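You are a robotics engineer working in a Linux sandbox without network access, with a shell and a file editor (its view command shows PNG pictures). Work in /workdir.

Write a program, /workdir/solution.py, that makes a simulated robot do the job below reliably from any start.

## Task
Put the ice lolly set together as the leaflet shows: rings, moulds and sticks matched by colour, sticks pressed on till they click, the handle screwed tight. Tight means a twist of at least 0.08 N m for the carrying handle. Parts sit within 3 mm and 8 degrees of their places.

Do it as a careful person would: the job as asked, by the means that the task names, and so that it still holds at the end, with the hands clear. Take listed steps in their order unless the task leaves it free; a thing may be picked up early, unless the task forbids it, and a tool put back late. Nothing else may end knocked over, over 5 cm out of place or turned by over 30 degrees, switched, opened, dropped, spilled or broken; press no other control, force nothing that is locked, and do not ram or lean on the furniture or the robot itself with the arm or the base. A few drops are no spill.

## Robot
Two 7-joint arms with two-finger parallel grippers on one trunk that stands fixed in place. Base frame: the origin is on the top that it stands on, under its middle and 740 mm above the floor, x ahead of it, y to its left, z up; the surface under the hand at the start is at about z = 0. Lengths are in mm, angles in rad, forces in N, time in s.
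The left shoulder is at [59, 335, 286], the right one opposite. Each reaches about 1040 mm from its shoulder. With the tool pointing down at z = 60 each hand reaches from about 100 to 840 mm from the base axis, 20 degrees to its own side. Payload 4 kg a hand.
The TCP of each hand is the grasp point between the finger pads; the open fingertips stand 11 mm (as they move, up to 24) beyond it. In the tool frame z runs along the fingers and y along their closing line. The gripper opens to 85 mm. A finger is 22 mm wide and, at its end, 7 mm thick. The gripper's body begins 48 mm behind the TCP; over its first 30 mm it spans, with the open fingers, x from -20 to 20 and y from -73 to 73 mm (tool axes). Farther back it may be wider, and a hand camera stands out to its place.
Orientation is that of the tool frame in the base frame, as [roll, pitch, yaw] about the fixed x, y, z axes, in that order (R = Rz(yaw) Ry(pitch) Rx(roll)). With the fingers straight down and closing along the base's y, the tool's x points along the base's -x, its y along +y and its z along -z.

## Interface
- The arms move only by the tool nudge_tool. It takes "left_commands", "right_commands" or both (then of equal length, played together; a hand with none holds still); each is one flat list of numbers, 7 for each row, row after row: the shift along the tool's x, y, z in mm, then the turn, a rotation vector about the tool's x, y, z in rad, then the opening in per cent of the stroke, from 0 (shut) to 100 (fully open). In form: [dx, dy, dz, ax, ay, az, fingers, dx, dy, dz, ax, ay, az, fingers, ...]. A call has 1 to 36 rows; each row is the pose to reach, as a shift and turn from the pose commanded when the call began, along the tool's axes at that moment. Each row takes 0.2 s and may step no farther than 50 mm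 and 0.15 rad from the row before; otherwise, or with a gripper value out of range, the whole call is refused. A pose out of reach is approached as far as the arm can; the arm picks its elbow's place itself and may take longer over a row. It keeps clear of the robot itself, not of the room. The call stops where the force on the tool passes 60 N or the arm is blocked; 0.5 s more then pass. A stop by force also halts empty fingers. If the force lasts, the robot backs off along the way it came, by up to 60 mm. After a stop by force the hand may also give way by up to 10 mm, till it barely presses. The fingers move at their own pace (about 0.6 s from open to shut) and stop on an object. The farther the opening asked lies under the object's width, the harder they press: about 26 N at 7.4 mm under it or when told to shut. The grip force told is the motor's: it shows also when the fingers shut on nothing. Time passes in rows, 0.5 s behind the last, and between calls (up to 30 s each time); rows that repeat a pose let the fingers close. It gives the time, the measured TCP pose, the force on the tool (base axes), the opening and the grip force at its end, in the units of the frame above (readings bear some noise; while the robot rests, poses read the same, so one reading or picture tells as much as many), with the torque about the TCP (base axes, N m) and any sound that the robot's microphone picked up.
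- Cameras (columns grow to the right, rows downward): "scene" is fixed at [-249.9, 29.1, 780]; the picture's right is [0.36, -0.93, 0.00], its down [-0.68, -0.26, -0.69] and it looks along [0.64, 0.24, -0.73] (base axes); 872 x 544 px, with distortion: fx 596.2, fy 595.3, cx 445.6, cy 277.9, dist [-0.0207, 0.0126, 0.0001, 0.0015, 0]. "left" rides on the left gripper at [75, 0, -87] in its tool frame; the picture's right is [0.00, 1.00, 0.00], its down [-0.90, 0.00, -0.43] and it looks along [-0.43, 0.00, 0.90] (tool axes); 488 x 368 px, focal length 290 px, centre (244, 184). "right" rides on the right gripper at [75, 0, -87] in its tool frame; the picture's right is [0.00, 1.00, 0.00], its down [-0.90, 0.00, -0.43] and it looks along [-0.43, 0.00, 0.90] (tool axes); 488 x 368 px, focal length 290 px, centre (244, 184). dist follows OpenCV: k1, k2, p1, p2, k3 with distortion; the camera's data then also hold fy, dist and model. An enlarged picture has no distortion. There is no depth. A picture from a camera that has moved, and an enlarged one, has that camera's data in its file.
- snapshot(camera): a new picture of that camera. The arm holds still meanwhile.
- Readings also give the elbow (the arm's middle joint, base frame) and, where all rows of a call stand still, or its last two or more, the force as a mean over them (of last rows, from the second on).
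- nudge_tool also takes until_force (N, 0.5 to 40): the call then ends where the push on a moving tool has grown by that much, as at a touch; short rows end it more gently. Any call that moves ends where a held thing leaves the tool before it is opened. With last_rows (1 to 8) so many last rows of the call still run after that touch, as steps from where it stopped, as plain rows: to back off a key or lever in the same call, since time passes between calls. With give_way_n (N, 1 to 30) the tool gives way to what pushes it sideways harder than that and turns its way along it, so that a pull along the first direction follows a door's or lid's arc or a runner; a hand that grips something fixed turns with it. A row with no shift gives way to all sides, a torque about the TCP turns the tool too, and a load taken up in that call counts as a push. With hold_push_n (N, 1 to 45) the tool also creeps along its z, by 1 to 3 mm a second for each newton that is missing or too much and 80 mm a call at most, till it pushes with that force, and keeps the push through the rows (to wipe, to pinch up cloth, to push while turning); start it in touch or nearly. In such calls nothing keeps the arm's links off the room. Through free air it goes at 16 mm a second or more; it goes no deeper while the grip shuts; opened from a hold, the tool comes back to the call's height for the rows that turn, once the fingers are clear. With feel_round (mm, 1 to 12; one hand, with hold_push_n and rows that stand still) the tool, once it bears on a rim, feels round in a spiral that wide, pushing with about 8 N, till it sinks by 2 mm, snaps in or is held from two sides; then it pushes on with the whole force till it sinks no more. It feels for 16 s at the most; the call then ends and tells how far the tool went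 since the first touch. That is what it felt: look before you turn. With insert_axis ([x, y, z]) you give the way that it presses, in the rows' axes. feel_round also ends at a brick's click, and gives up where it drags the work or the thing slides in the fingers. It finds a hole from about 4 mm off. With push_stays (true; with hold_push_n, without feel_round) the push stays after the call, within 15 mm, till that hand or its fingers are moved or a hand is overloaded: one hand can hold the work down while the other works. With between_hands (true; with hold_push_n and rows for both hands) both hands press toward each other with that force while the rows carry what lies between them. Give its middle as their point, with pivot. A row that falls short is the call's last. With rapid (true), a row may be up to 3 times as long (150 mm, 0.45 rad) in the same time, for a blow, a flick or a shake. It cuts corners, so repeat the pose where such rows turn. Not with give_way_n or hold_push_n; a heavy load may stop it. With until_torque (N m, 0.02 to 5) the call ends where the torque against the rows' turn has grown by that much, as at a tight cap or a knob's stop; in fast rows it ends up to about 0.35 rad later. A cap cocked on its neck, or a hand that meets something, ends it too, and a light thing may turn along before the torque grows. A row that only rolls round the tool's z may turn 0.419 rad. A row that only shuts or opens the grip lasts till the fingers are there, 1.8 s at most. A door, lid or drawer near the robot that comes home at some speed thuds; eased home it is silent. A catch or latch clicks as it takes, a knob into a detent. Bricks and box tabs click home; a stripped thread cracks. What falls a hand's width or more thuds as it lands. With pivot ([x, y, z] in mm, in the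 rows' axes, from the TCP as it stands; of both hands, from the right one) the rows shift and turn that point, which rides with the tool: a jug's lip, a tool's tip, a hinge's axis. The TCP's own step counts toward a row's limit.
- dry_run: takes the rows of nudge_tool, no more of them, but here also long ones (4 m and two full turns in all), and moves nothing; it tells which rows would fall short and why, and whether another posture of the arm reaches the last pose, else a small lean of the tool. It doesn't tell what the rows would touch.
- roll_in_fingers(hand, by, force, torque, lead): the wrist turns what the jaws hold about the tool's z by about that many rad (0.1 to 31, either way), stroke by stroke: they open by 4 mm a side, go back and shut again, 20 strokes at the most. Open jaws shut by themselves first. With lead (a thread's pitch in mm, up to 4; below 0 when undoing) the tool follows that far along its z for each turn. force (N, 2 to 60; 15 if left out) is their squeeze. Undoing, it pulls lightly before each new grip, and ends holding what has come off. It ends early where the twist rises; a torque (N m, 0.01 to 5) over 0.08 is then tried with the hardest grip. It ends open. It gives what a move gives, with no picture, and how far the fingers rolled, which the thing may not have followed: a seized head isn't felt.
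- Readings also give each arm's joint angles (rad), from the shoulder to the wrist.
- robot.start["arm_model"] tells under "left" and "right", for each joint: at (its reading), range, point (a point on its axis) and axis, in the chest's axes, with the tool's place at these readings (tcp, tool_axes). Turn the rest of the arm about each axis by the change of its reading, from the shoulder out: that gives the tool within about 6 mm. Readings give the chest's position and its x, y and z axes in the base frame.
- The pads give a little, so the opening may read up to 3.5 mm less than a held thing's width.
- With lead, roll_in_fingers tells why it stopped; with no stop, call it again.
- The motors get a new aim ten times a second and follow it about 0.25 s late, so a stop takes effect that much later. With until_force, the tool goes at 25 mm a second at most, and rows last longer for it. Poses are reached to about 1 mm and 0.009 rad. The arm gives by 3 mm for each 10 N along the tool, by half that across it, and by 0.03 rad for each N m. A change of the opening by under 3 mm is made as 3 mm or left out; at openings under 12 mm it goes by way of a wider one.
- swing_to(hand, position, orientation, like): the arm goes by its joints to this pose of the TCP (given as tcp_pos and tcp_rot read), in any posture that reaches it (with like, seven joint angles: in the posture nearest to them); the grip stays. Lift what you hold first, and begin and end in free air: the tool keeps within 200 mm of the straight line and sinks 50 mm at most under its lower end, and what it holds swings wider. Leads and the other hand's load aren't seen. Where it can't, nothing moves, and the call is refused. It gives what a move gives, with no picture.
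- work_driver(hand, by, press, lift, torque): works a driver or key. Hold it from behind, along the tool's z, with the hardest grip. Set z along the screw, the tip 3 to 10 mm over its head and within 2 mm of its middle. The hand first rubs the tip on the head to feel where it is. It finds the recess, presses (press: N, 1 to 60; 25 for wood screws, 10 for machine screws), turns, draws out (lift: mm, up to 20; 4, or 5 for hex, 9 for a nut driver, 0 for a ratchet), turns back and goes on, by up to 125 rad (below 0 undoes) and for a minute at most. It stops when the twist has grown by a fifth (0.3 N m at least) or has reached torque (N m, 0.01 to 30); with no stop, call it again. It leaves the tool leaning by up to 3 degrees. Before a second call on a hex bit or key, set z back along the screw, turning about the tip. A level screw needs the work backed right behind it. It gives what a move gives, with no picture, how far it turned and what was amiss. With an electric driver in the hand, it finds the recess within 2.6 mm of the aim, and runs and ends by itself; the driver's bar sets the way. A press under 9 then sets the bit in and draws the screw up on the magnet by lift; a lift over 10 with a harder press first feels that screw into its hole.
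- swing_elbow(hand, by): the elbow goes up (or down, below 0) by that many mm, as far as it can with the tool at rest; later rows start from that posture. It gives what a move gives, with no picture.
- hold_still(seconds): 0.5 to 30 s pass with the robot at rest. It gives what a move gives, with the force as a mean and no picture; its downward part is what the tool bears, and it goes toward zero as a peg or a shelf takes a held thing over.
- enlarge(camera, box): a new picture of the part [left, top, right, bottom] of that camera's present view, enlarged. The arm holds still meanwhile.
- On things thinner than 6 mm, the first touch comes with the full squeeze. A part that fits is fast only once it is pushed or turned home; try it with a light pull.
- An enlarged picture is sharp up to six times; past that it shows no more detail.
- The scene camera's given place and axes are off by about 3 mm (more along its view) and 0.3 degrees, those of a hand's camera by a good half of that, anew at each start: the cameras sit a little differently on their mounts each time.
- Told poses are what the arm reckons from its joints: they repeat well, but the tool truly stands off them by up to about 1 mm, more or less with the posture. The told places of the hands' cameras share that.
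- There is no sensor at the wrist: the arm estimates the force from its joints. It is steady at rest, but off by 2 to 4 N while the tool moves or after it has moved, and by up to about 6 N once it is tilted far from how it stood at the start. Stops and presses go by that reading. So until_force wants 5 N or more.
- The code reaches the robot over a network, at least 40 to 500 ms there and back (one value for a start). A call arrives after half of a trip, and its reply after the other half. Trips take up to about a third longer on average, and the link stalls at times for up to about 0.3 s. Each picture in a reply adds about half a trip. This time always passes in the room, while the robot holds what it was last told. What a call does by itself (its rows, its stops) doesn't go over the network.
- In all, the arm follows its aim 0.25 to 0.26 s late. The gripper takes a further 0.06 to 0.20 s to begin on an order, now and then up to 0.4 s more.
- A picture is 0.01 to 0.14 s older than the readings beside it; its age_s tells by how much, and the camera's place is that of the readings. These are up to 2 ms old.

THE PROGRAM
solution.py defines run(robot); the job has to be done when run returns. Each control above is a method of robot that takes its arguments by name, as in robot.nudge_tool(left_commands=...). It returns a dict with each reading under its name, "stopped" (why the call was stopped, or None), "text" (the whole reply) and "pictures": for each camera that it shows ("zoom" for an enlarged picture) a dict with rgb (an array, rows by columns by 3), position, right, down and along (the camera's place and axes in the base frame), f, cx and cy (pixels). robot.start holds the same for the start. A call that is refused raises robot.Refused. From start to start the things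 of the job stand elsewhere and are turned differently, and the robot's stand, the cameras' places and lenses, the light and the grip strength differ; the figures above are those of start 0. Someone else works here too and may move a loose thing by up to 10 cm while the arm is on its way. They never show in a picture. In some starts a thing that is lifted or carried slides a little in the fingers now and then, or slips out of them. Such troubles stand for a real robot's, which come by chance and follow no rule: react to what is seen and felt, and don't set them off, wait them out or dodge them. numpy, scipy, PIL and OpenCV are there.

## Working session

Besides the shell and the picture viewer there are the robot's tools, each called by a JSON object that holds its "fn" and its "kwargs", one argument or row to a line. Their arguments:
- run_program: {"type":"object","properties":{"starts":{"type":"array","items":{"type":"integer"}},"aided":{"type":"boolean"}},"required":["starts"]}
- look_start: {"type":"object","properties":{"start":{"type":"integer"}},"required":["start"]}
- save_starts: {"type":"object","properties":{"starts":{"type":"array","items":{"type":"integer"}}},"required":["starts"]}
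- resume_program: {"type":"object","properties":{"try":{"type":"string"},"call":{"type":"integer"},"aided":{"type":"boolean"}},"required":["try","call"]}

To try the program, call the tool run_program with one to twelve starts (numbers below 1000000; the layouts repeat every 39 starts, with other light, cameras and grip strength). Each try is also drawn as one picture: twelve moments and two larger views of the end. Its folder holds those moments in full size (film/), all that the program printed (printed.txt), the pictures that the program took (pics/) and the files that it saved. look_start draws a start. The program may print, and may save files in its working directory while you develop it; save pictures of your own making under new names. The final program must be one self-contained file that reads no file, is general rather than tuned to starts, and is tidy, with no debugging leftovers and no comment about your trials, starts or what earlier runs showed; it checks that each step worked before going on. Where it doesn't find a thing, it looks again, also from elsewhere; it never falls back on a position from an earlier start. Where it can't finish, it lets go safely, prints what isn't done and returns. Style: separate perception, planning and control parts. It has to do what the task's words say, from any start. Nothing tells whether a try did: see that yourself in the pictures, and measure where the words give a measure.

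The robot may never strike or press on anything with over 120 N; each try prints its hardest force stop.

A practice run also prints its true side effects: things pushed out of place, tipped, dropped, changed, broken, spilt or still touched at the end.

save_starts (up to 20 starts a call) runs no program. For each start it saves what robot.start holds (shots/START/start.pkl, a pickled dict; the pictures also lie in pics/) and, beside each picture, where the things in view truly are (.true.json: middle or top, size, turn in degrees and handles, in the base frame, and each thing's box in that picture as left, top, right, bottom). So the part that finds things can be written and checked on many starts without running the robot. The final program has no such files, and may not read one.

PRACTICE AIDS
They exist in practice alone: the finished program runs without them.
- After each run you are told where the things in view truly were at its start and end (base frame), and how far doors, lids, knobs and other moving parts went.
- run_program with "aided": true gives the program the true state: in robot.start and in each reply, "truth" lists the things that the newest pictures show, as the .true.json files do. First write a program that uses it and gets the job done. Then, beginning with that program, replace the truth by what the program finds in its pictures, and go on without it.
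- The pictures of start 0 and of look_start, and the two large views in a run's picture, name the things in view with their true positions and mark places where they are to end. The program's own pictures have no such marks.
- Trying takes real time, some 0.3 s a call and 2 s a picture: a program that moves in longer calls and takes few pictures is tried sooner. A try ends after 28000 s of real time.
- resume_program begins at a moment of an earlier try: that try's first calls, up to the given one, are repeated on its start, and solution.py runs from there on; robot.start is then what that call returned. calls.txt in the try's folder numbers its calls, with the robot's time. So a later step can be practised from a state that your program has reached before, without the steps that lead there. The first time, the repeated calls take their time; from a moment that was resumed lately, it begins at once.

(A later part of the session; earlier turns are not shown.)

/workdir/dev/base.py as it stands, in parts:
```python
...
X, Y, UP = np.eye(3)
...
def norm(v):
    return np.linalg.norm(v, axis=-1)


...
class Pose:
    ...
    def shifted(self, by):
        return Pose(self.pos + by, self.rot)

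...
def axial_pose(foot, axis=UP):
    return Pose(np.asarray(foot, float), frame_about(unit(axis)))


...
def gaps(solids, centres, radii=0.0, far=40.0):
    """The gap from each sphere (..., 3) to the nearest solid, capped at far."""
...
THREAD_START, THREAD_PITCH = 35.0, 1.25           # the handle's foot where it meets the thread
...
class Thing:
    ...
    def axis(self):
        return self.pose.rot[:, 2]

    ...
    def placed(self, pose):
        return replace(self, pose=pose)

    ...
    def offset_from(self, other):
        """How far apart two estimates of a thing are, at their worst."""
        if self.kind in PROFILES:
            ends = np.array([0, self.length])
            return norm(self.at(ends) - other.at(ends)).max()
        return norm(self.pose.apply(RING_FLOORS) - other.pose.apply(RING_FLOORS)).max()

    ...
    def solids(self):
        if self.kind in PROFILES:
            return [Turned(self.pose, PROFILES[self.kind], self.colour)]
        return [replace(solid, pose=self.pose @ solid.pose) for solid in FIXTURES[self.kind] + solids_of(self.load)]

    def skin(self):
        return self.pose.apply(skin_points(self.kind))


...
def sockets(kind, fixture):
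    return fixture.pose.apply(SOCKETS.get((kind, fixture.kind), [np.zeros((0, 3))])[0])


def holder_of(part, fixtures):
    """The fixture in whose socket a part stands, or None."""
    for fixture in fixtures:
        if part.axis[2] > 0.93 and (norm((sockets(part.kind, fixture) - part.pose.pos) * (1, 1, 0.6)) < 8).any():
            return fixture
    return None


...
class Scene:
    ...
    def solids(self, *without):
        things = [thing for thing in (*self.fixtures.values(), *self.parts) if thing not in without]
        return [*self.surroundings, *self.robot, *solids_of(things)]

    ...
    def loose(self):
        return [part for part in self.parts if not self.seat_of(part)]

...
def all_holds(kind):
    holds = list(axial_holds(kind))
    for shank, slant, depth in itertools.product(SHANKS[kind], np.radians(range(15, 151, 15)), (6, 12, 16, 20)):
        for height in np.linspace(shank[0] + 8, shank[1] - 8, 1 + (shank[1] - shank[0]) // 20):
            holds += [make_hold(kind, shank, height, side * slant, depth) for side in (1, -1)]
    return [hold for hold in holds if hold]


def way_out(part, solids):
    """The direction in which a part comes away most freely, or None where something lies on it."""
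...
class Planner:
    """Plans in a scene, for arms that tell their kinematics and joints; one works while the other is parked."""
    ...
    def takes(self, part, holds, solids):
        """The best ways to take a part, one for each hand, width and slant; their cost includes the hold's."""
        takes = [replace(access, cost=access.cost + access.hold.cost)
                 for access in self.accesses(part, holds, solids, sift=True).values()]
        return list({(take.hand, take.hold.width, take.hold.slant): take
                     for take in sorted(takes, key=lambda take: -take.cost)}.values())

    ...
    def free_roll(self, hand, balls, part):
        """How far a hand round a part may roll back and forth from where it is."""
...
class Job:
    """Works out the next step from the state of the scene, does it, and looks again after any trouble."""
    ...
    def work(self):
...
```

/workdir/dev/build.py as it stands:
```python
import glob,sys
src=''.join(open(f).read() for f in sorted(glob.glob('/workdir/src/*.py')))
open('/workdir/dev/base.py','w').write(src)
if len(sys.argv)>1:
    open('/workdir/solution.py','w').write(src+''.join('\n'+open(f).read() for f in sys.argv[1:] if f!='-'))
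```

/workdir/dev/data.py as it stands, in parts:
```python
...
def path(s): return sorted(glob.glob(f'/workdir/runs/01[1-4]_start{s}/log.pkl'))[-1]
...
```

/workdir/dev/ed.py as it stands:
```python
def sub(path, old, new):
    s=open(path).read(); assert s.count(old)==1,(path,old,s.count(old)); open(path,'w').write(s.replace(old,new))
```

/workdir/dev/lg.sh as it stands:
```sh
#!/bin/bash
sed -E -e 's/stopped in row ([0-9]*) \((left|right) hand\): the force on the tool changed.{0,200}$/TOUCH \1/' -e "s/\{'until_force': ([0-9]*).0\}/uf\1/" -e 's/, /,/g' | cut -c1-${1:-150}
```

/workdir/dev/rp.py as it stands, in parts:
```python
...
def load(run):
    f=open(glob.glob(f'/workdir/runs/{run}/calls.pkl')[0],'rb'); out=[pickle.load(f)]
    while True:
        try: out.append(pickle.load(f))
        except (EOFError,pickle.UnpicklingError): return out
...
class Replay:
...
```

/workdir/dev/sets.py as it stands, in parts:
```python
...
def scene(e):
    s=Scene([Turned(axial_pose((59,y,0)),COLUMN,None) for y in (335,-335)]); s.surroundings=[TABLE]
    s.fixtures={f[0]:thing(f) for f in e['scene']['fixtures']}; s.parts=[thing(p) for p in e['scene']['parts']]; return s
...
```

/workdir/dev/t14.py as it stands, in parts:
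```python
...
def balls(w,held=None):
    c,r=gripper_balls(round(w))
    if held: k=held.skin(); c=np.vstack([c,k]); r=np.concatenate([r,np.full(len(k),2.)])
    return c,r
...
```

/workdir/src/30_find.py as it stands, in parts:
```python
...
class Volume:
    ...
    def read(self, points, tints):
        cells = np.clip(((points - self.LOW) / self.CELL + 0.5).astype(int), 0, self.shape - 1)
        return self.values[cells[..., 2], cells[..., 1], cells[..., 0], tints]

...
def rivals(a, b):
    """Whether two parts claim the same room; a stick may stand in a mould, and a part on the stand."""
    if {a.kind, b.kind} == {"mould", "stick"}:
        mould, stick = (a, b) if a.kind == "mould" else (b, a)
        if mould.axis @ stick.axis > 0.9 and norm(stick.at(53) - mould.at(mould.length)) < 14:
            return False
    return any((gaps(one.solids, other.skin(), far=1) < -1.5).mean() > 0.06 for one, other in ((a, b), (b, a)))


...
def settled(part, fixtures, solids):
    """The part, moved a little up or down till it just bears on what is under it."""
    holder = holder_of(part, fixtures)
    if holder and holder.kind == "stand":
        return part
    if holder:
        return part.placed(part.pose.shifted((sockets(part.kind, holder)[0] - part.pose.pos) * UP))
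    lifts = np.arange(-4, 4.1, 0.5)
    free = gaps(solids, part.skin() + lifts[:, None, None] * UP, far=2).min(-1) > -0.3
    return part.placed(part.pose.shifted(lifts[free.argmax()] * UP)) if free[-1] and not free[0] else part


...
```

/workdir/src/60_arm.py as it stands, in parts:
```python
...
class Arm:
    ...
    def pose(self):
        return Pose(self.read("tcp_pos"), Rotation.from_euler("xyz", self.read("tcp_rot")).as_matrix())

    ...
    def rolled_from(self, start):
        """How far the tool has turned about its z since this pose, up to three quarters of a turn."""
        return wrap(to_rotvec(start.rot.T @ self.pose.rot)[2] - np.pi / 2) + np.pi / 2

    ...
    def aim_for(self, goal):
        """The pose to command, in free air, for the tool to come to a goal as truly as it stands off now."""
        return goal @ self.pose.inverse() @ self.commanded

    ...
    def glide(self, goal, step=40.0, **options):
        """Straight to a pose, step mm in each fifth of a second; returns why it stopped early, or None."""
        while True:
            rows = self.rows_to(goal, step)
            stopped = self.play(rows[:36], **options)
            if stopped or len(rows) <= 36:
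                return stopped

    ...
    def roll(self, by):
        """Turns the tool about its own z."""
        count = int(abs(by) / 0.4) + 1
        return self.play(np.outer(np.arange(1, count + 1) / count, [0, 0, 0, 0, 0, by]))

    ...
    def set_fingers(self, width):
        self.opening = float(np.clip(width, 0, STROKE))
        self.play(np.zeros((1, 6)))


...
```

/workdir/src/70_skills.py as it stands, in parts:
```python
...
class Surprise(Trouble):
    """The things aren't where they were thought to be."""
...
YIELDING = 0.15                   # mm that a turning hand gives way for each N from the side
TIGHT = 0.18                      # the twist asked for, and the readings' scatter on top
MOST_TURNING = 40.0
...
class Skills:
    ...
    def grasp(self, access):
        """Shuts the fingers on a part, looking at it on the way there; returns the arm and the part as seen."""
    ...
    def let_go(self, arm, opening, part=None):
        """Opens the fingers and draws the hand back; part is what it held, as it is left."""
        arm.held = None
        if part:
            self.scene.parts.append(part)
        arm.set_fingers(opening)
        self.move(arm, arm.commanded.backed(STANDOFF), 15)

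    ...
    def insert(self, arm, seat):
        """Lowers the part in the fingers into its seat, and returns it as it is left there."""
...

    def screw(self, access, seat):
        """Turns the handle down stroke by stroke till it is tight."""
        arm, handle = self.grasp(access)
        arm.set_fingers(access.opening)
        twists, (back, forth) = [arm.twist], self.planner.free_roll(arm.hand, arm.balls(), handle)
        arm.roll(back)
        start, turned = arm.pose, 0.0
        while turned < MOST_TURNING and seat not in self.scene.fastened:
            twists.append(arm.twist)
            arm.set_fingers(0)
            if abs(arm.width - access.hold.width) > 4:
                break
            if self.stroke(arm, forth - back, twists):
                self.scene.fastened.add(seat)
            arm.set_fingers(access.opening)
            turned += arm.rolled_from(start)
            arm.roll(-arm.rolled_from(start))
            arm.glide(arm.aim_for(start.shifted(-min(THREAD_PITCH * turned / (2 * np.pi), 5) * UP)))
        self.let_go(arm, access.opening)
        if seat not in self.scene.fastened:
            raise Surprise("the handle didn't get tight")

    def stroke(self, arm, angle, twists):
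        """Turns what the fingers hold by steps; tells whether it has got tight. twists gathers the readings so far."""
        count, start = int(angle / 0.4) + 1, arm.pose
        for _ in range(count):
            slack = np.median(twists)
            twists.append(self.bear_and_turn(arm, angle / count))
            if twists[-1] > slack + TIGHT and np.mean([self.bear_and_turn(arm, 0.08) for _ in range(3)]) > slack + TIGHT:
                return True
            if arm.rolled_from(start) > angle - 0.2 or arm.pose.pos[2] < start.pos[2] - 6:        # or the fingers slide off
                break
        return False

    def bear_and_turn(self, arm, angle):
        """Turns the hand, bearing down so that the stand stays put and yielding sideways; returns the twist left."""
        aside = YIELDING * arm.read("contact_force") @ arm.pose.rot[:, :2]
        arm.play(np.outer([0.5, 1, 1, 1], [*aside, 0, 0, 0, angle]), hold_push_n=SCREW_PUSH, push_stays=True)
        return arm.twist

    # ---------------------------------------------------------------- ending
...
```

```bash
cd /workdir && export OMP_NUM_THREADS=1 OPENBLAS_NUM_THREADS=1 && python3 - <<'EOF'
import sys; sys.path.insert(0,'dev')
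from ed import sub
sub('src/30_find.py','''    return any((gaps(one.solids, other.skin(), far=1) < -1.5).mean() > 0.06 for one, other in ((a, b), (b, a)))''',
'''    return a.offset_from(b) < 12 or any((gaps(one.solids, other.skin(), far=1) < -1.5).mean() > 0.06
                                        for one, other in ((a, b), (b, a)))''')
sub('src/30_find.py','''    holder = holder_of(part, fixtures)
    if holder and holder.kind == "stand":
        return part
    if holder:
        return part.placed(part.pose.shifted((sockets(part.kind, holder)[0] - part.pose.pos) * UP))
''','''    if holder := holder_of(part, fixtures):
        socket = min(sockets(part.kind, holder), key=lambda socket: norm(socket - part.pose.pos))
        if holder.kind != "stand":
            return part.placed(part.pose.shifted((socket - part.pose.pos) * UP))
        return part if part.kind == "handle" else part.placed(axial_pose(socket))
''')
s=open('src/70_skills.py').read()
a=s.index('    def screw(self, access, seat):'); b=s.index('    def bear_and_turn')
s=s[:a]+'''    def screw(self, access, seat):
        """Turns the handle down stroke by stroke till it is tight."""
        arm, handle = self.grasp(access)
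        arm.set_fingers(access.opening)
        back, forth = self.planner.free_roll(arm.hand, arm.balls(), handle)
        slack = []                # readings of the twist with no load on the wrist
        for _ in range(8):
            arm.roll(back / 8)
            slack.append(arm.twist)
        start, turned = arm.pose, 0.0
        while turned < MOST_TURNING and seat not in self.scene.fastened:
            arm.set_fingers(0)
            if abs(arm.width - access.hold.width) > 4:
                break
            if self.stroke(arm, forth - back, slack):
                self.scene.fastened.add(seat)
            arm.set_fingers(access.opening)
            turned += max(arm.rolled_from(start), 0.5)
            arm.roll(-arm.rolled_from(start))
            arm.glide(arm.aim_for(start.shifted(-min(THREAD_PITCH * turned / (2 * np.pi), 5) * UP)))
        self.let_go(arm, access.opening)
        if seat not in self.scene.fastened:
            raise Surprise("the handle didn't get tight")

    def stroke(self, arm, angle, slack):
        """Turns the handle by steps, short ones where it stiffens; tells whether it is tight.

        The readings scatter, so what they show beyond the twist wanted is summed up till there is no doubt."""
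        start, excess = arm.pose, 0.0
        for _ in range(30):
            twist = self.bear_and_turn(arm, 0.08 if excess else 0.4)
            excess = max(excess + twist - np.median(slack) - TIGHT, 0.0)
            if not excess:
                slack.append(twist)
            sliding_off = arm.pose.pos[2] < start.pos[2] - 6
            if excess > 0.4 or sliding_off or arm.rolled_from(start) > angle - (0 if excess else 0.3):
                break
        return excess > 0.4

'''+s[b:]
s=s.replace("TIGHT = 0.18                      # the twist asked for, and the readings' scatter on top","TIGHT = 0.15                      # the twist asked for, with a margin")
open('src/70_skills.py','w').write(s)
EOF
python3 dev/build.py && python3 dev/build.py dev/debug.py; (python3 dev/t14.py $(seq 0 2 38) > v/t14a.txt 2>&1 &) ; python3 dev/t14.py $(seq 1 2 37) > v/t14b.txt 2>&1; sleep 20; sort -n v/t14a.txt v/t14b.txt | cut -c1-260
```

```text
Still running in the background as job /tmp/bash_jobs.1000/b65482a481e5 (pid 5254).
```

```bash
cd /workdir && sleep 60; sort -n v/t14a.txt v/t14b.txt | cut -c1-300
```

```text
0 13 n17 32s/9s swing233 sL-105>(240,460):2.9+1.0 sR120>(260,480):0.8+1.5 sR60>(280,-160):2.6+0.2 hR-90>(280,-160):1.9+0.6
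1 13 n15 43s/2s swing154 sL-120>(280,620):1.0+0.8 sR120>(180,480):0.2+0.5 sL75:3.4+1.7
2 13 n17 97s/2s swing191 sL-120>(280,620):1.4+0.7 sL0:2.8+1.2 sL105>(280,620):0.1+0.1 sL75:3.4+1.7 sL150>(280,620):1.7+0.5 sL75:3.6+1.5 hL-105>(280,620):1.2+0.3
3 13 n15 26s/2s swing152 sL120>(440,520):1.0+0.9 hR-105>(540,-320):0.3+0.2
4 13 n14 7s/2s swing140 sL75>(360,620):8.7+0.1 hR-60:3.5+1.1
5 13 n14 10s/2s swing130 sL-120>(220,620):0.9+0.7
6 13 n15 46s/4s swing180 sR105>(240,420):4.4+0.4 hR60>(140,-160):8.2+0.3
7 13 n14 14s/2s swing163 sR-60:3.0+1.6 sR-120>(280,520):0.8+1.2 hR-60:2.0+1.1
8 13 n16 56s/2s swing211 sL-60:4.1+1.0 sL-120>(240,500):1.1+1.0 sL75:4.5+1.7 sL120>(240,540):0.9+0.8 sR-60>(360,-140):3.9+1.5
9 13 n18 102s/23s swing186 mL90>(320,580):0.2+0.1 mL-120>(320,580):2.5+0.5 sR75>(320,-120):2.2+0.6 NOROUTE left [[-0.85, -0.25, 0.0, 1.65, 0.0, 1.7, 0.0], [1.53, 1.0, -0.42, 1.48, 0.8, 1.7, -2.46]] [30. 24.] [60. 29.] [[205.0, 493.0, 438.0], [159.0, -52.0, 115.0]] NOROUTE left [[1.31, 0.87, -0.46, 1
10 13 n16 27s/2s swing159 sL-120>(300,620):1.1+0.8 sR120>(180,500):5.8+0.8 hL-90>(300,620):1.1+0.3
11 13 n14 7s/1s swing159 sL-105>(340,620):2.6+0.4
12 13 n18 56s/4s swing227 sL105>(360,620):1.1+0.5 sL105>(420,-60):1.1+0.5 sR-120>(240,500):1.2+1.1 sR105>(420,-60):0.2+0.1 sL-75:3.6+2.5 hL90>(360,620):0.6+0.2
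13 13 n16 74s/4s swing214 sL105>(400,620):2.0+0.5 sR105>(380,-60):3.2+0.5 sR-120>(380,-60):0.7+0.2 sL-75:4.0+1.6 hR-60:3.0+1.1
14 13 n14 10s/2s swing127 sL75:3.8+2.9 hL-75>(360,620):2.1+0.2
15 13 n16 47s/4s swing164 sR75>(280,-80):3.0+0.8 sR-105>(280,-80):3.3+0.5 hR90>(280,-80):0.6+0.2
16 13 n16 95s/3s swing220 mL-45:2.3+0.7 sL75:3.9+1.7 sR60>(480,260):2.2+2.4 sL-120>(360,620):0.3+0.1 sL-75:3.5+1.5 hL-90>(360,620):0.9+0.3
17 13 n17 64s/3s swing238 sL120>(320,580):0.8+0.8 sL75>(320,580):0.8+0.4 sR75>(460,240):4.2+0.4 hR75>(460,240):0.7+0.7
18 13 n16 26s/3s swing224 sR105>(520,-340):1.1+0.5 sL-105>(440,520):1.3+0.4 sR-120>(500,-340):1.8+0.7
19 13 n15 74s/1s swing151 sL90>(340,580):0.8+2.1 sR-105>(240,-100):3.3+0.4 hR-60:4.0+1.1
20 13 n14 28s/2s swing143 sR105>(240,500):4.4+0.6 hR-60:6.6+1.2
21 13 n16 33s/1s swing177 sR-120>(520,240):1.4+0.8 sL-60>(400,600):0.7+1.4 sL-120>(400,600):0.3+0.1 sL-75:3.5+1.6 hR-60:4.1+1.0
22 13 n15 10s/1s swing160 sL-75:3.1+1.5 sR-120>(440,300):1.6+0.9 hL-105>(440,300):0.5+0.4
23 13 n16 32s/2s swing190 sR-120>(220,520):0.1+1.1 sL105>(360,620):1.5+0.5 hL-105>(360,620):1.2+0.3
24 13 n14 10s/1s swing150 sL-75:2.8+1.6 hL90>(360,620):0.9+0.1
25 13 n15 29s/2s swing211 sR-105>(260,480):1.4+0.7 sR105>(260,480):0.7+4.1 hR-45:5.7+0.6
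26 13 n15 31s/1s swing150 sL-75:3.4+1.9 sL75>(360,620):2.8+0.4 hL90>(360,620):1.9+0.3
27 13 n15 17s/2s swing192 sL-120>(460,520):1.0+1.1 sL-120>(460,520):1.0+0.7
28 13 n16 41s/2s swing188 sL75:4.3+1.7 sL0:1.3+2.5 sR120>(220,520):2.1+0.8 sL-150>(360,620):1.3+0.5 sL-75:3.6+1.5 hL-105>(360,620):2.6+0.2
29 13 n17 15s/3s swing211 mL90>(440,540):0.3+0.1 sL-120>(440,540):1.1+0.8 sR-75>(80,140):1.0+0.5 sR-105>(80,140):1.4+0.7
30 13 n17 47s/4s swing197 mL120>(300,620):4.8+0.5 sL-75>(300,620):1.6+0.4 sL-75>(300,620):2.1+0.2 sL-135>(300,620):0.5+0.2 sL-75:3.6+1.7 hR-60:2.9+1.1
31 13 n16 62s/2s swing204 sL-120>(360,620):1.0+0.8 sR-120>(460,240):2.4+0.1 sL-75:3.6+1.6 sR-120>(460,240):3.7+0.3 sL-75:3.6+2.8
32 13 n16 9s/1s swing128 sL-120>(400,580):0.7+0.8 sL-75>(400,580):2.2+0.2 hL-105>(400,580):0.5+0.3
33 13 n15 36s/1s swing144 sL105>(360,620):2.1+0.4 sL-105>(360,620):0.2+0.2 sL-75:3.4+1.7 hR-60:3.5+1.1
34 13 n15 17s/3s swing170 sL120>(360,620):0.8+0.8 sR120>(240,500):1.6+0.7 hR-60:3.4+1.1
35 13 n16 49s/2s swing173 sL105>(320,600):0.2+0.1 sL75:1.1+1.7 sL75:3.7+1.4 sL-75>(320,580):4.4+0.4 hL75>(320,580):6.8+0.1
36 13 n15 26s/1s swing171 sL75:4.5+1.7 sR-105>(240,480):0.5+0.6 sL105>(340,620):1.6+0.5 hR-45:5.4+2.6
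37 13 n14 35s/2s swing154 sL-75:3.9+1.5 sR-105>(240,460):0.2+0.4 sL75:3.4+1.7
38 13 n15 62s/2s swing164 sR-105>(460,220):2.8+0.4 sR-120>(460,220):3.1+0.9 hR-60:3.6+1.0
```

```bash
cd /workdir && grep '^9 ' v/t14b.txt; grep -c NOROUTE v/t14a.txt v/t14b.txt
```

```text
9 13 n18 102s/23s swing186 mL90>(320,580):0.2+0.1 mL-120>(320,580):2.5+0.5 sR75>(320,-120):2.2+0.6 NOROUTE left [[-0.85, -0.25, 0.0, 1.65, 0.0, 1.7, 0.0], [1.53, 1.0, -0.42, 1.48, 0.8, 1.7, -2.46]] [30. 24.] [60. 29.] [[205.0, 493.0, 438.0], [159.0, -52.0, 115.0]] NOROUTE left [[1.31, 0.87, -0.46, 1.64, 0.92, 1.66, -2.37], [-0.91, 0.38, 0.0, 2.04, -0.32, 0.77, 1.93]] [23. 30.] [28. 60.] [[253.0, -19.0, 158.0], [333.0, 567.0, 137.0]] sL-60>(320,580):4.0+1.3 NOROUTE left [[0.79, 1.11, -0.8, 1.69, 1.84, 1.76, 1.85], [0.93, 0.46, -0.0, 1.91, 0.2, 0.39, 2.08]] [ 5. 30.] [59. 60.] [[488.0, -78.0, 149.0], [390.0, -77.0, 154.0]] sL-90>(360,-80):10.3+0.3 hL-60:3.8+0.9
v/t14a.txt:0
v/t14b.txt:1
```

{"fn": "run_program", "kwargs": {
  "starts": [5,9,11,30],
  "aided": true
}}

```text
start 5: the program ran to its end; ended at 899 s after 494 calls; force stops 0; side effects: none; picture: runs/021_start5/film.png
truly, at the start (base frame, mm): lolly stand middle [265.0, 287.0, 22.0], turned -129.0 degrees; lolly mould middle [424.0, 395.0, 47.0], turned -135.0 degrees; lolly mould middle [345.0, 503.0, 39.0], turned 7.0 degrees; lolly mould middle [473.0, 346.0, 47.0], turned -135.0 degrees; lolly mould middle [309.0, 434.0, 39.0], turned 39.0 degrees; lolly mould middle [524.0, 397.0, 47.0], turned -135.0 degrees; lolly mould middle [475.0, 446.0, 47.0], turned -135.0 degrees; lolly stick middle [81.0, 152.0, 59.0], turned -135.0 degrees; lolly stick middle [180.0, 53.0, 59.0], turned -135.0 degrees;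 lolly stick middle [180.0, 152.0, 59.0], turned -135.0 degrees; lolly stick middle [320.0, 138.0, 23.0], turned 134.0 degrees; lolly stick middle [101.0, 220.0, 58.0], turned 50.0 degrees; lolly stick middle [131.0, 103.0, 59.0], turned -135.0 degrees; carrying handle middle [84.0, 56.0, 74.0], turned -135.0 degrees; lolly leaflet middle [500.0, 65.0, 133.0], turned -135.0 degrees; mould board middle [449.0, 421.0, 12.0], turned -135.0 degrees
truly, at the end (base frame, mm): lolly stand middle [266.0, 287.0, 22.0], turned -128.0 degrees; lolly mould middle [303.0, 335.0, 49.0], turned -149.0 degrees; lolly mould middle [244.0, 342.0, 49.0], turned 54.0 degrees; lolly mould middle [208.0, 295.0, 49.0], turned -61.0 degrees; lolly mould middle [229.0, 240.0, 49.0], turned 51.0 degrees; lolly mould middle [289.0, 232.0, 49.0], turned -164.0 degrees; lolly mould middle [326.0, 279.0, 49.0], turned -122.0 degrees; lolly stick middle [229.0, 240.0, 82.0], turned 66.0 degrees; lolly stick middle [289.0, 232.0, 82.0], turned -165.0 degrees; lolly stick middle [326.0, 279.0, 82.0], turned -136.0 degrees; lolly stick middle [303.0, 335.0, 82.0], turned 66.0 degrees; lolly stick middle [244.0, 342.0, 82.0], turned 39.0 degrees; lolly stick middle [208.0, 295.0, 82.0], turned 135.0 degrees; carrying handle middle [266.0, 287.0, 96.0], turned -78.0 degrees

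start 9: the program ran to its end; ended at 1238 s after 592 calls; force stops 0; side effects: none; picture: runs/021_start9/film.png
truly, at the start (base frame, mm): lolly stand middle [347.0, 301.0, 22.0], turned -117.0 degrees; lolly mould middle [494.0, 395.0, 47.0], turned -135.0 degrees; lolly mould middle [458.0, 580.0, 17.0], turned 11.0 degrees; lolly mould middle [549.0, 229.0, 17.0], turned 159.0 degrees; lolly mould middle [445.0, 445.0, 47.0], turned -135.0 degrees; lolly mould middle [643.0, 329.0, 22.0], turned -180.0 degrees; lolly mould middle [545.0, 446.0, 47.0], turned -135.0 degrees; lolly stick middle [125.0, 115.0, 31.0], turned -11.0 degrees; lolly stick middle [225.0, 2.0, 31.0], turned -167.0 degrees; lolly stick middle [251.0, 152.0, 59.0], turned -135.0 degrees; lolly stick middle [462.0, -46.0, 18.0], turned -22.0 degrees; lolly stick middle [202.0, 201.0, 59.0], turned -135.0 degrees; lolly stick middle [202.0, 102.0, 59.0], turned -135.0 degrees; carrying handle middle [145.0, 32.0, 18.0], turned 157.0 degrees; mould board middle [520.0, 421.0, 12.0], turned -135.0 degrees; stick board middle [202.0, 102.0, 30.0], turned -135.0 degrees
truly, at the end (base frame, mm): lolly stand middle [346.0, 301.0, 22.0], turned -117.0 degrees; lolly mould middle [373.0, 355.0, 49.0], turned -165.0 degrees; lolly mould middle [379.0, 251.0, 49.0], turned -50.0 degrees; lolly mould middle [286.0, 298.0, 49.0], turned 106.0 degrees; lolly mould middle [320.0, 247.0, 49.0], turned -135.0 degrees; lolly mould middle [313.0, 351.0, 49.0], turned 20.0 degrees; lolly mould middle [406.0, 304.0, 49.0], turned 179.0 degrees; lolly stick middle [320.0, 247.0, 82.0], turned -116.0 degrees; lolly stick middle [313.0, 351.0, 82.0], turned -8.0 degrees; lolly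 stick middle [286.0, 298.0, 82.0], turned -136.0 degrees; lolly stick middle [373.0, 355.0, 82.0], turned -84.0 degrees; lolly stick middle [379.0, 251.0, 82.0], turned -136.0 degrees; lolly stick middle [406.0, 304.0, 82.0], turned -121.0 degrees; carrying handle middle [346.0, 301.0, 96.0], turned 71.0 degrees

start 11: the program ran to its end; ended at 882 s after 486 calls; force stops 0; side effects: none; picture: runs/021_start11/film.png
truly, at the start (base frame, mm): lolly stand middle [322.0, 288.0, 22.0], turned -129.0 degrees; lolly mould middle [494.0, 395.0, 47.0], turned -135.0 degrees; lolly mould middle [496.0, 496.0, 47.0], turned -135.0 degrees; lolly mould middle [544.0, 346.0, 47.0], turned -135.0 degrees; lolly mould middle [385.0, 471.0, 39.0], turned -172.0 degrees; lolly mould middle [595.0, 397.0, 47.0], turned -135.0 degrees; lolly mould middle [545.0, 446.0, 47.0], turned -135.0 degrees; lolly stick middle [110.0, 132.0, 31.0], turned -95.0 degrees; lolly stick middle [251.0, 53.0, 59.0], turned -135.0 degrees; lolly stick middle [251.0, 152.0, 59.0], turned -135.0 degrees; lolly stick middle [301.0, 102.0, 59.0], turned -135.0 degrees; lolly stick middle [171.0, 187.0, 55.0], turned 124.0 degrees; lolly stick middle [202.0, 102.0, 59.0], turned -135.0 degrees; carrying handle middle [132.0, -9.0, 18.0], turned -162.0 degrees; mould board middle [520.0, 421.0, 12.0], turned -135.0 degrees; lolly leaflet middle [587.0, 136.0, 133.0], turned -138.0 degrees
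truly, at the end (base frame, mm): lolly stand middle [320.0, 288.0, 22.0], turned -128.0 degrees; lolly mould middle [284.0, 241.0, 49.0], turned -119.0 degrees; lolly mould middle [342.0, 233.0, 49.0], turned -135.0 degrees; lolly mould middle [261.0, 297.0, 49.0], turned 165.0 degrees; lolly mould middle [358.0, 335.0, 49.0], turned 140.0 degrees; lolly mould middle [298.0, 344.0, 49.0], turned 120.0 degrees; lolly mould middle [379.0, 280.0, 49.0], turned 166.0 degrees; lolly stick middle [358.0, 335.0, 82.0], turned 110.0 degrees; lolly stick middle [342.0, 233.0, 82.0], turned -120.0 degrees; lolly stick middle [261.0, 297.0, 82.0], turned -150.0 degrees; lolly stick middle [284.0, 241.0, 82.0], turned -150.0 degrees; lolly stick middle [298.0, 344.0, 82.0], turned 15.0 degrees; lolly stick middle [379.0, 280.0, 82.0], turned -45.0 degrees; carrying handle middle [320.0, 288.0, 96.0], turned 62.0 degrees

start 30: the program ran to its end; ended at 1356 s after 579 calls; force stops 0; side effects: none; picture: runs/021_start30/film.png
truly, at the start (base frame, mm): lolly stand middle [352.0, 355.0, 22.0], turned -135.0 degrees; lolly mould middle [494.0, 466.0, 47.0], turned -135.0 degrees; lolly mould middle [496.0, 566.0, 47.0], turned -135.0 degrees; lolly mould middle [476.0, 355.0, 17.0], turned -43.0 degrees; lolly mould middle [393.0, 491.0, 39.0], turned -65.0 degrees; lolly mould middle [595.0, 467.0, 47.0], turned -135.0 degrees; lolly mould middle [545.0, 517.0, 47.0], turned -135.0 degrees; lolly stick middle [152.0, 223.0, 59.0], turned -135.0 degrees; lolly stick middle [251.0, 124.0, 59.0], turned -135.0 degrees; lolly stick middle [285.0, 260.0, 23.0], turned 56.0 degrees; lolly stick middle [348.0, 250.0, 23.0], turned 8.0 degrees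; lolly stick middle [211.0, 334.0, 23.0], turned 77.0 degrees; lolly stick middle [202.0, 173.0, 59.0], turned -135.0 degrees; carrying handle middle [156.0, 91.0, 22.0], turned -41.0 degrees; lolly leaflet middle [551.0, 114.0, 133.0], turned -136.0 degrees; mould board middle [520.0, 491.0, 12.0], turned -135.0 degrees
truly, at the end (base frame, mm): lolly stand middle [354.0, 355.0, 22.0], turned -135.0 degrees; lolly mould middle [312.0, 313.0, 49.0], turned 179.0 degrees; lolly mould middle [370.0, 296.0, 49.0], turned -165.0 degrees; lolly mould middle [297.0, 371.0, 49.0], turned 15.0 degrees; lolly mould middle [397.0, 397.0, 49.0], turned -85.0 degrees; lolly mould middle [339.0, 412.0, 49.0], turned -166.0 degrees; lolly mould middle [412.0, 339.0, 49.0], turned -120.0 degrees; lolly stick middle [312.0, 313.0, 82.0], turned 164.0 degrees; lolly stick middle [370.0, 296.0, 82.0], turned -54.0 degrees; lolly stick middle [297.0, 371.0, 82.0], turned 77.0 degrees; lolly stick middle [397.0, 397.0, 82.0], turned -26.0 degrees; lolly stick middle [339.0, 412.0, 82.0], turned 154.0 degrees; lolly stick middle [412.0, 339.0, 82.0], turned -120.0 degrees; carrying handle middle [354.0, 355.0, 96.0], turned -57.0 degrees
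```

```bash
cd /workdir; for s in 5 9 11 30; do echo == $s; grep -E '^(SURVEY|Trouble|END|Not|The set)|REFUSED' runs/021_start$s/log.txt | dev/lg.sh 150;  grep "hold_push" runs/021_start$s/log.txt | sed -e 's/.*Mz \([-0-9.]*\) .*/\1/' | tail -12 | tr '\n' ' '; grep -c hold_push runs/021_start$s/log.txt; echo pushes $(grep -cE "until_force': (9|20|28|7)}.* stopped" runs/021_start$s/log.txt) snaps $(grep -c "heard: snap" runs/021_start$s/log.txt); grep -o "heard: [a-z ]*" runs/021_start$s/log.txt | sort | uniq -c; done
```

```text
== 5
SURVEY 73s (25s) True 13 seated 0 ['handle 0.55'] 322MB
   #165 REFUSED swing_to it found no way there; nothing moved
The set is put together.
END 899s cpu 71s
-0.15 -0.1 -0.08 -0.03 -0.09 -0.14 -0.04 -0.07 -0.09 -0.07 0.32 0.42 64
pushes 10 snaps 6
      5 heard: snap
      1 heard: snap stopped in row 
== 9
SURVEY 74s (23s) True 13 seated 0 [] 341MB
   #294 REFUSED swing_to it found no way there; nothing moved
   #371 REFUSED swing_to it found no way there; nothing moved
SURVEY 1145s (18s) True 13 seated 12 ['blue mould 0.00','red mould 0.00','green mould 0.00','red mould 0.00','green mould 0.00','blue mould 0.00','blu
The set is put together.
END 1238s cpu 126s
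0.22 0.39 0.45 0.26 0.17 0.37 0.4 0.38 0.33 0.72 0.54 0.74 65
pushes 11 snaps 6
      2 heard: snap
      4 heard: snap stopped in row 
== 11
SURVEY 73s (23s) True 13 seated 0 [] 338MB
   #298 REFUSED swing_to it found no way there; nothing moved
   #327 REFUSED swing_to it found no way there; nothing moved
The set is put together.
END 882s cpu 65s
-0.1 0.04 -0.1 -0.09 -0.26 -0.06 -0.23 -0.19 -0.11 -0.19 0.36 0.6 64
pushes 9 snaps 6
      4 heard: snap
      2 heard: snap stopped in row 
== 30
SURVEY 89s (23s) True 13 seated 0 [] 326MB
Trouble: the blue stick slipped out of the fingers
SURVEY 945s (18s) True 13 seated 11 ['blue mould 0.00','green mould 0.00','red mould 0.00','red mould 0.00','green mould 0.00','blue mould 0.00','gree
The set is put together.
END 1356s cpu 130s
-0.1 0.02 0.01 -0.03 -0.05 -0.1 0.04 -0.05 -0.01 -0.08 0.04 0.82 63
pushes 13 snaps 6
      1 heard: snap
      5 heard: snap stopped in row 
```

```bash
cd /workdir && grep -E '^(PLAN|SURVEY|Trouble|END|Not|The set)' runs/021_start9/log.txt | dev/lg.sh 150; grep "hold_push" runs/021_start9/log.txt | sed -e 's/.*Mz \([-0-9.]*\) .*/\1/' | tr '\n' ' '; echo; grep -n -B14 -A3 "slipped" runs/021_start30/log.txt | cut -c1-220
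```

```text
SURVEY 74s (23s) True 13 seated 0 [] 341MB
PLAN 74s (0s) blue mould [545. 445.  47.] tilt1 left slant0 w36 open56 -> ('mould',2) cost 0.1+0.1
PLAN 144s (0s) red mould [445. 445.  47.] tilt1 left slant0 w36 open56 -> ('mould',0) cost 0.0+0.9
PLAN 180s (0s) green mould [459. 580.  16.] tilt87 left slant-30 w36 open56 -> ('mould',1) cost 1.2+0.3
PLAN 235s (0s) red mould [494. 395.  47.] tilt1 left slant0 w36 open56 -> ('mould',3) cost 0.1+0.2
PLAN 271s (0s) green mould [642. 328.  22.] tilt78 left slant90 w36 open56 -> [320. 580.  16.] cost 0.2+0.1
PLAN 307s (0s) green mould [321. 583.  17.] tilt87 left slant-45 w36 open56 -> ('mould',4) cost 1.3+0.8
PLAN 359s (0s) blue mould [548. 229.  17.] tilt87 left slant-120 w36 open48 -> [320. 580.  16.] cost 2.9+0.5
PLAN 398s (0s) blue mould [320. 584.  16.] tilt86 left slant-45 w36 open56 -> ('mould',5) cost 1.0+0.6
PLAN 444s (0s) blue stick [201. 103.  59.] tilt1 left slant0 w15 open35 -> ('stick',2) cost 0.9+0.1
PLAN 487s (0s) green stick [201. 202.  59.] tilt0 right slant0 w15 open35 -> ('stick',1) cost 0.1+1.1
PLAN 532s (2s) red stick [124. 116.  31.] tilt112 left slant75 w8 open28 -> [320. 580.  18.] cost 2.1+0.4
PLAN 580s (1s) red stick [310. 567.  18.] tilt73 left slant-15 w15 open35 -> ('stick',0) cost 1.1+0.2
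PLAN 635s (0s) blue stick [250. 152.  59.] tilt1 right slant0 w15 open35 -> ('stick',5) cost 0.1+1.3
PLAN 680s (27s) green stick [223.   3.  31.] tilt111 left slant-60 w8 open28 -> [320. 580.  18.] cost 4.2+1.3
PLAN 782s (1s) green stick [317. 578.  18.] tilt73 left slant-15 w15 open35 -> ('stick',4) cost 0.9+0.3
PLAN 829s (1s) handle [144.  33.  19.] tilt83 left slant-60 w31 open51 -> ('handle',0) cost 3.2+1.0
PLAN 1075s (0s) None
SURVEY 1145s (18s) True 13 seated 12 ['blue mould 0.00','red mould 0.00','green mould 0.00','red mould 0.00','green mould 0.00','blue mould 0.00','blu
PLAN 1145s (1s) red stick [461. -46.  18.] tilt73 left slant-60 w15 open35 -> ('stick',3) cost 3.5+1.0
PLAN 1233s (0s) None
The set is put together.
END 1238s cpu 126s
0.42 0.31 0.33 0.4 0.27 0.27 0.34 0.39 0.19 0.28 0.36 0.36 0.25 0.22 0.17 0.46 0.38 0.31 0.38 0.42 0.26 0.3 0.38 0.21 0.23 0.35 0.26 0.41 0.42 0.3 0.29 0.21 0.31 0.33 0.36 0.37 0.3 0.37 0.37 0.44 0.36 0.29 0.2 0.26 0.28 0.31 0.28 0.31 0.37 0.28 0.24 0.35 0.32 0.22 0.39 0.45 0.26 0.17 0.37 0.4 0.38 0.33 0.72 0.54 0.74 
382-   #351 846s nudge l [341.0, 229.6, 85.6] F [-1.3, -0.6, 0.1] Mz -0.14 w 27.5 {'until_force': 12.0}
383-  part blue stick (0.1s) sup 0.9 moved [-0.3  0.2 -0.2] err [-0.5  0.5 -0.4]
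384-   #354 850s nudge l [315.8, 234.7, 48.3] F [1.1, -0.7, -2.0] Mz -0.19 w 27.5 {'until_force': 12.0}
385-   #355 851s nudge l [315.8, 234.7, 48.3] F [1.3, -0.7, -0.6] Mz -0.18 w 8.4
386-   #356 855s nudge l [316.0, 234.9, 103.7] F [0.1, -0.2, -2.4] Mz -0.19 w 8.4 {'until_force': 20}
387-   #357 856s nudge l [315.3, 234.8, 159.4] F [0.6, -0.4, -1.2] Mz -0.33 w 8.4
388-  held (0.4s) sup 0.47 foot [9.3 0.3 8. ] moved [0.4 0.  0.4] axis [-0.707  0.005  0.707] err [-1.1 -0.8  0.1]
389- onward (0s) blue stick [285. 260.  23.] tilt111 left slant135 w8 open28 -> [300. 620.  23.] cost 0.0+0.3
390-   #359 859s swing l [316.3, 234.9, 210.1] F [0.0, -0.5, -1.6] Mz -0.21 w 8.4
391-   #360 863s swing l [369.8, 417.4, 273.6] F [0.3, -1.8, -0.9] Mz -0.21 w 8.4
392-   #361 866s swing l [272.1, 648.3, 160.5] F [0.6, -0.3, -1.4] Mz -0.04 w 8.4
393-  held (0.3s) sup 0.47 foot [8.7 0.3 7.6] moved [-0.6  0.  -0.4] axis [-0.71   0.006  0.705] err [-0.5  0.3  0.5]
394-   #363 869s nudge l [271.6, 647.4, 143.3] F [0.3, -0.3, -1.4] Mz -0.04 w 0.0 {'until_force': 12.0} stopped in row 2 (left hand): the held thing left the tool; the commanded pose is now the measured one
395-   #364 870s nudge l [271.6, 647.2, 160.4] F [1.1, 1.3, -3.1] Mz -0.13 w 0.0
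396:Trouble: the blue stick slipped out of the fingers
397-   #365 876s swing l [282.3, 480.3, 379.8] F [0.1, 0.0, -1.1] Mz -0.04 w 0.0
398-   #367 881s swing l [365.2, 628.1, 380.2] F [-1.0, -0.4, -0.8] Mz -0.1 w 0.0
399-   #369 886s swing l [548.8, 550.0, 380.1] F [-0.6, 1.6, -2.7] Mz -0.06 w 0.0
```

```bash
cd /workdir && export OMP_NUM_THREADS=1 OPENBLAS_NUM_THREADS=1 && cat > dev/t31.py <<'EOF'
import sys; sys.path.insert(0,'dev')
import rp,pickle,base as B
from base import *
C=rp.load('021_start9'); R=rp.Replay(C); job=Job(R)
_n=Planner.next_transfer; k=[0]
def n(s,*a):
    k[0]+=1
    if k[0] in (16,18):
        sc=s.scene; w=sc.surroundings[1]
        print('wall',w.pose.pos.round(),w.pose.rot[:,1].round(3),(w.pose.pos@w.pose.rot[:,1]-w.half[1]).round(1),[ (len(b.centres),b.centres.mean(0).round()) for b in sc.surroundings[2:]],sc.fixtures['leaflet'].pose.pos.round(1))
        for p in sc.loose():
            if p.kind=='stick':
                so=sc.solids(p); T=s.takes(p,all_holds(p.kind),so); print(p.pose.pos.round(1),p.axis.round(2),way_out(p,so),[(t.hand[0],round(np.degrees(t.hold.slant)),t.hold.width,round(t.cost,1)) for t in T])
        pickle.dump((sc.fixtures,sc.parts,sc.surroundings,sc.bare),open(f'v/s9_{k[0]}.pkl','wb'))
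    return _n(s,*a)
Planner.next_transfer=n
try: job.work()
except rp.Done: pass
EOF
python3 dev/t31.py
```

```text
wall [821. -77. 750.] [ 0.705 -0.709  0.   ] 483.2 [(3, array([  -1., -243.,   15.]))] [6.209e+02 1.246e+02 2.000e-01]
[446.1  -3.2   4.3] [ 0.31 -0.91  0.29] [0.28734789 0.         0.95782629] []
wall [823. -70. 750.] [ 0.711 -0.704  0.   ] 484.6 [(12, array([   1., -225.,   15.]))] [6.245e+02 1.267e+02 1.000e-01]
[446.   -3.2   4. ] [ 0.31 -0.91  0.29] [0. 0. 1.] [('r', -75, 8, np.float64(7.1)), ('r', 75, 8, np.float64(7.0)), ('l', -75, 15, np.float64(5.3)), ('l', 120, 15, np.float64(4.4)), ('l', 75, 15, np.float64(6.2)), ('r', 60, 8, np.float64(5.6)), ('r', -60, 8, np.float64(5.6)), ('r', -60, 15, np.float64(3.5)), ('r', 120, 15, np.float64(1.7)), ('l', -60, 15, np.float64(3.5)), ('r', 75, 15, np.float64(1.6)), ('l', -90, 15, np.float64(1.9)), ('l', 90, 15, np.float64(1.9)), ('r', -75, 15, np.float64(1.6)), ('l', 105, 15, np.float64(1.2)), ('l', -105, 15, np.float64(1.2)), ('r', 105, 15, np.float64(0.9)), ('r', -105, 15, np.float64(0.9)), ('r', 90, 15, np.float64(0.8)), ('r', -90, 15, np.float64(0.8))]
```

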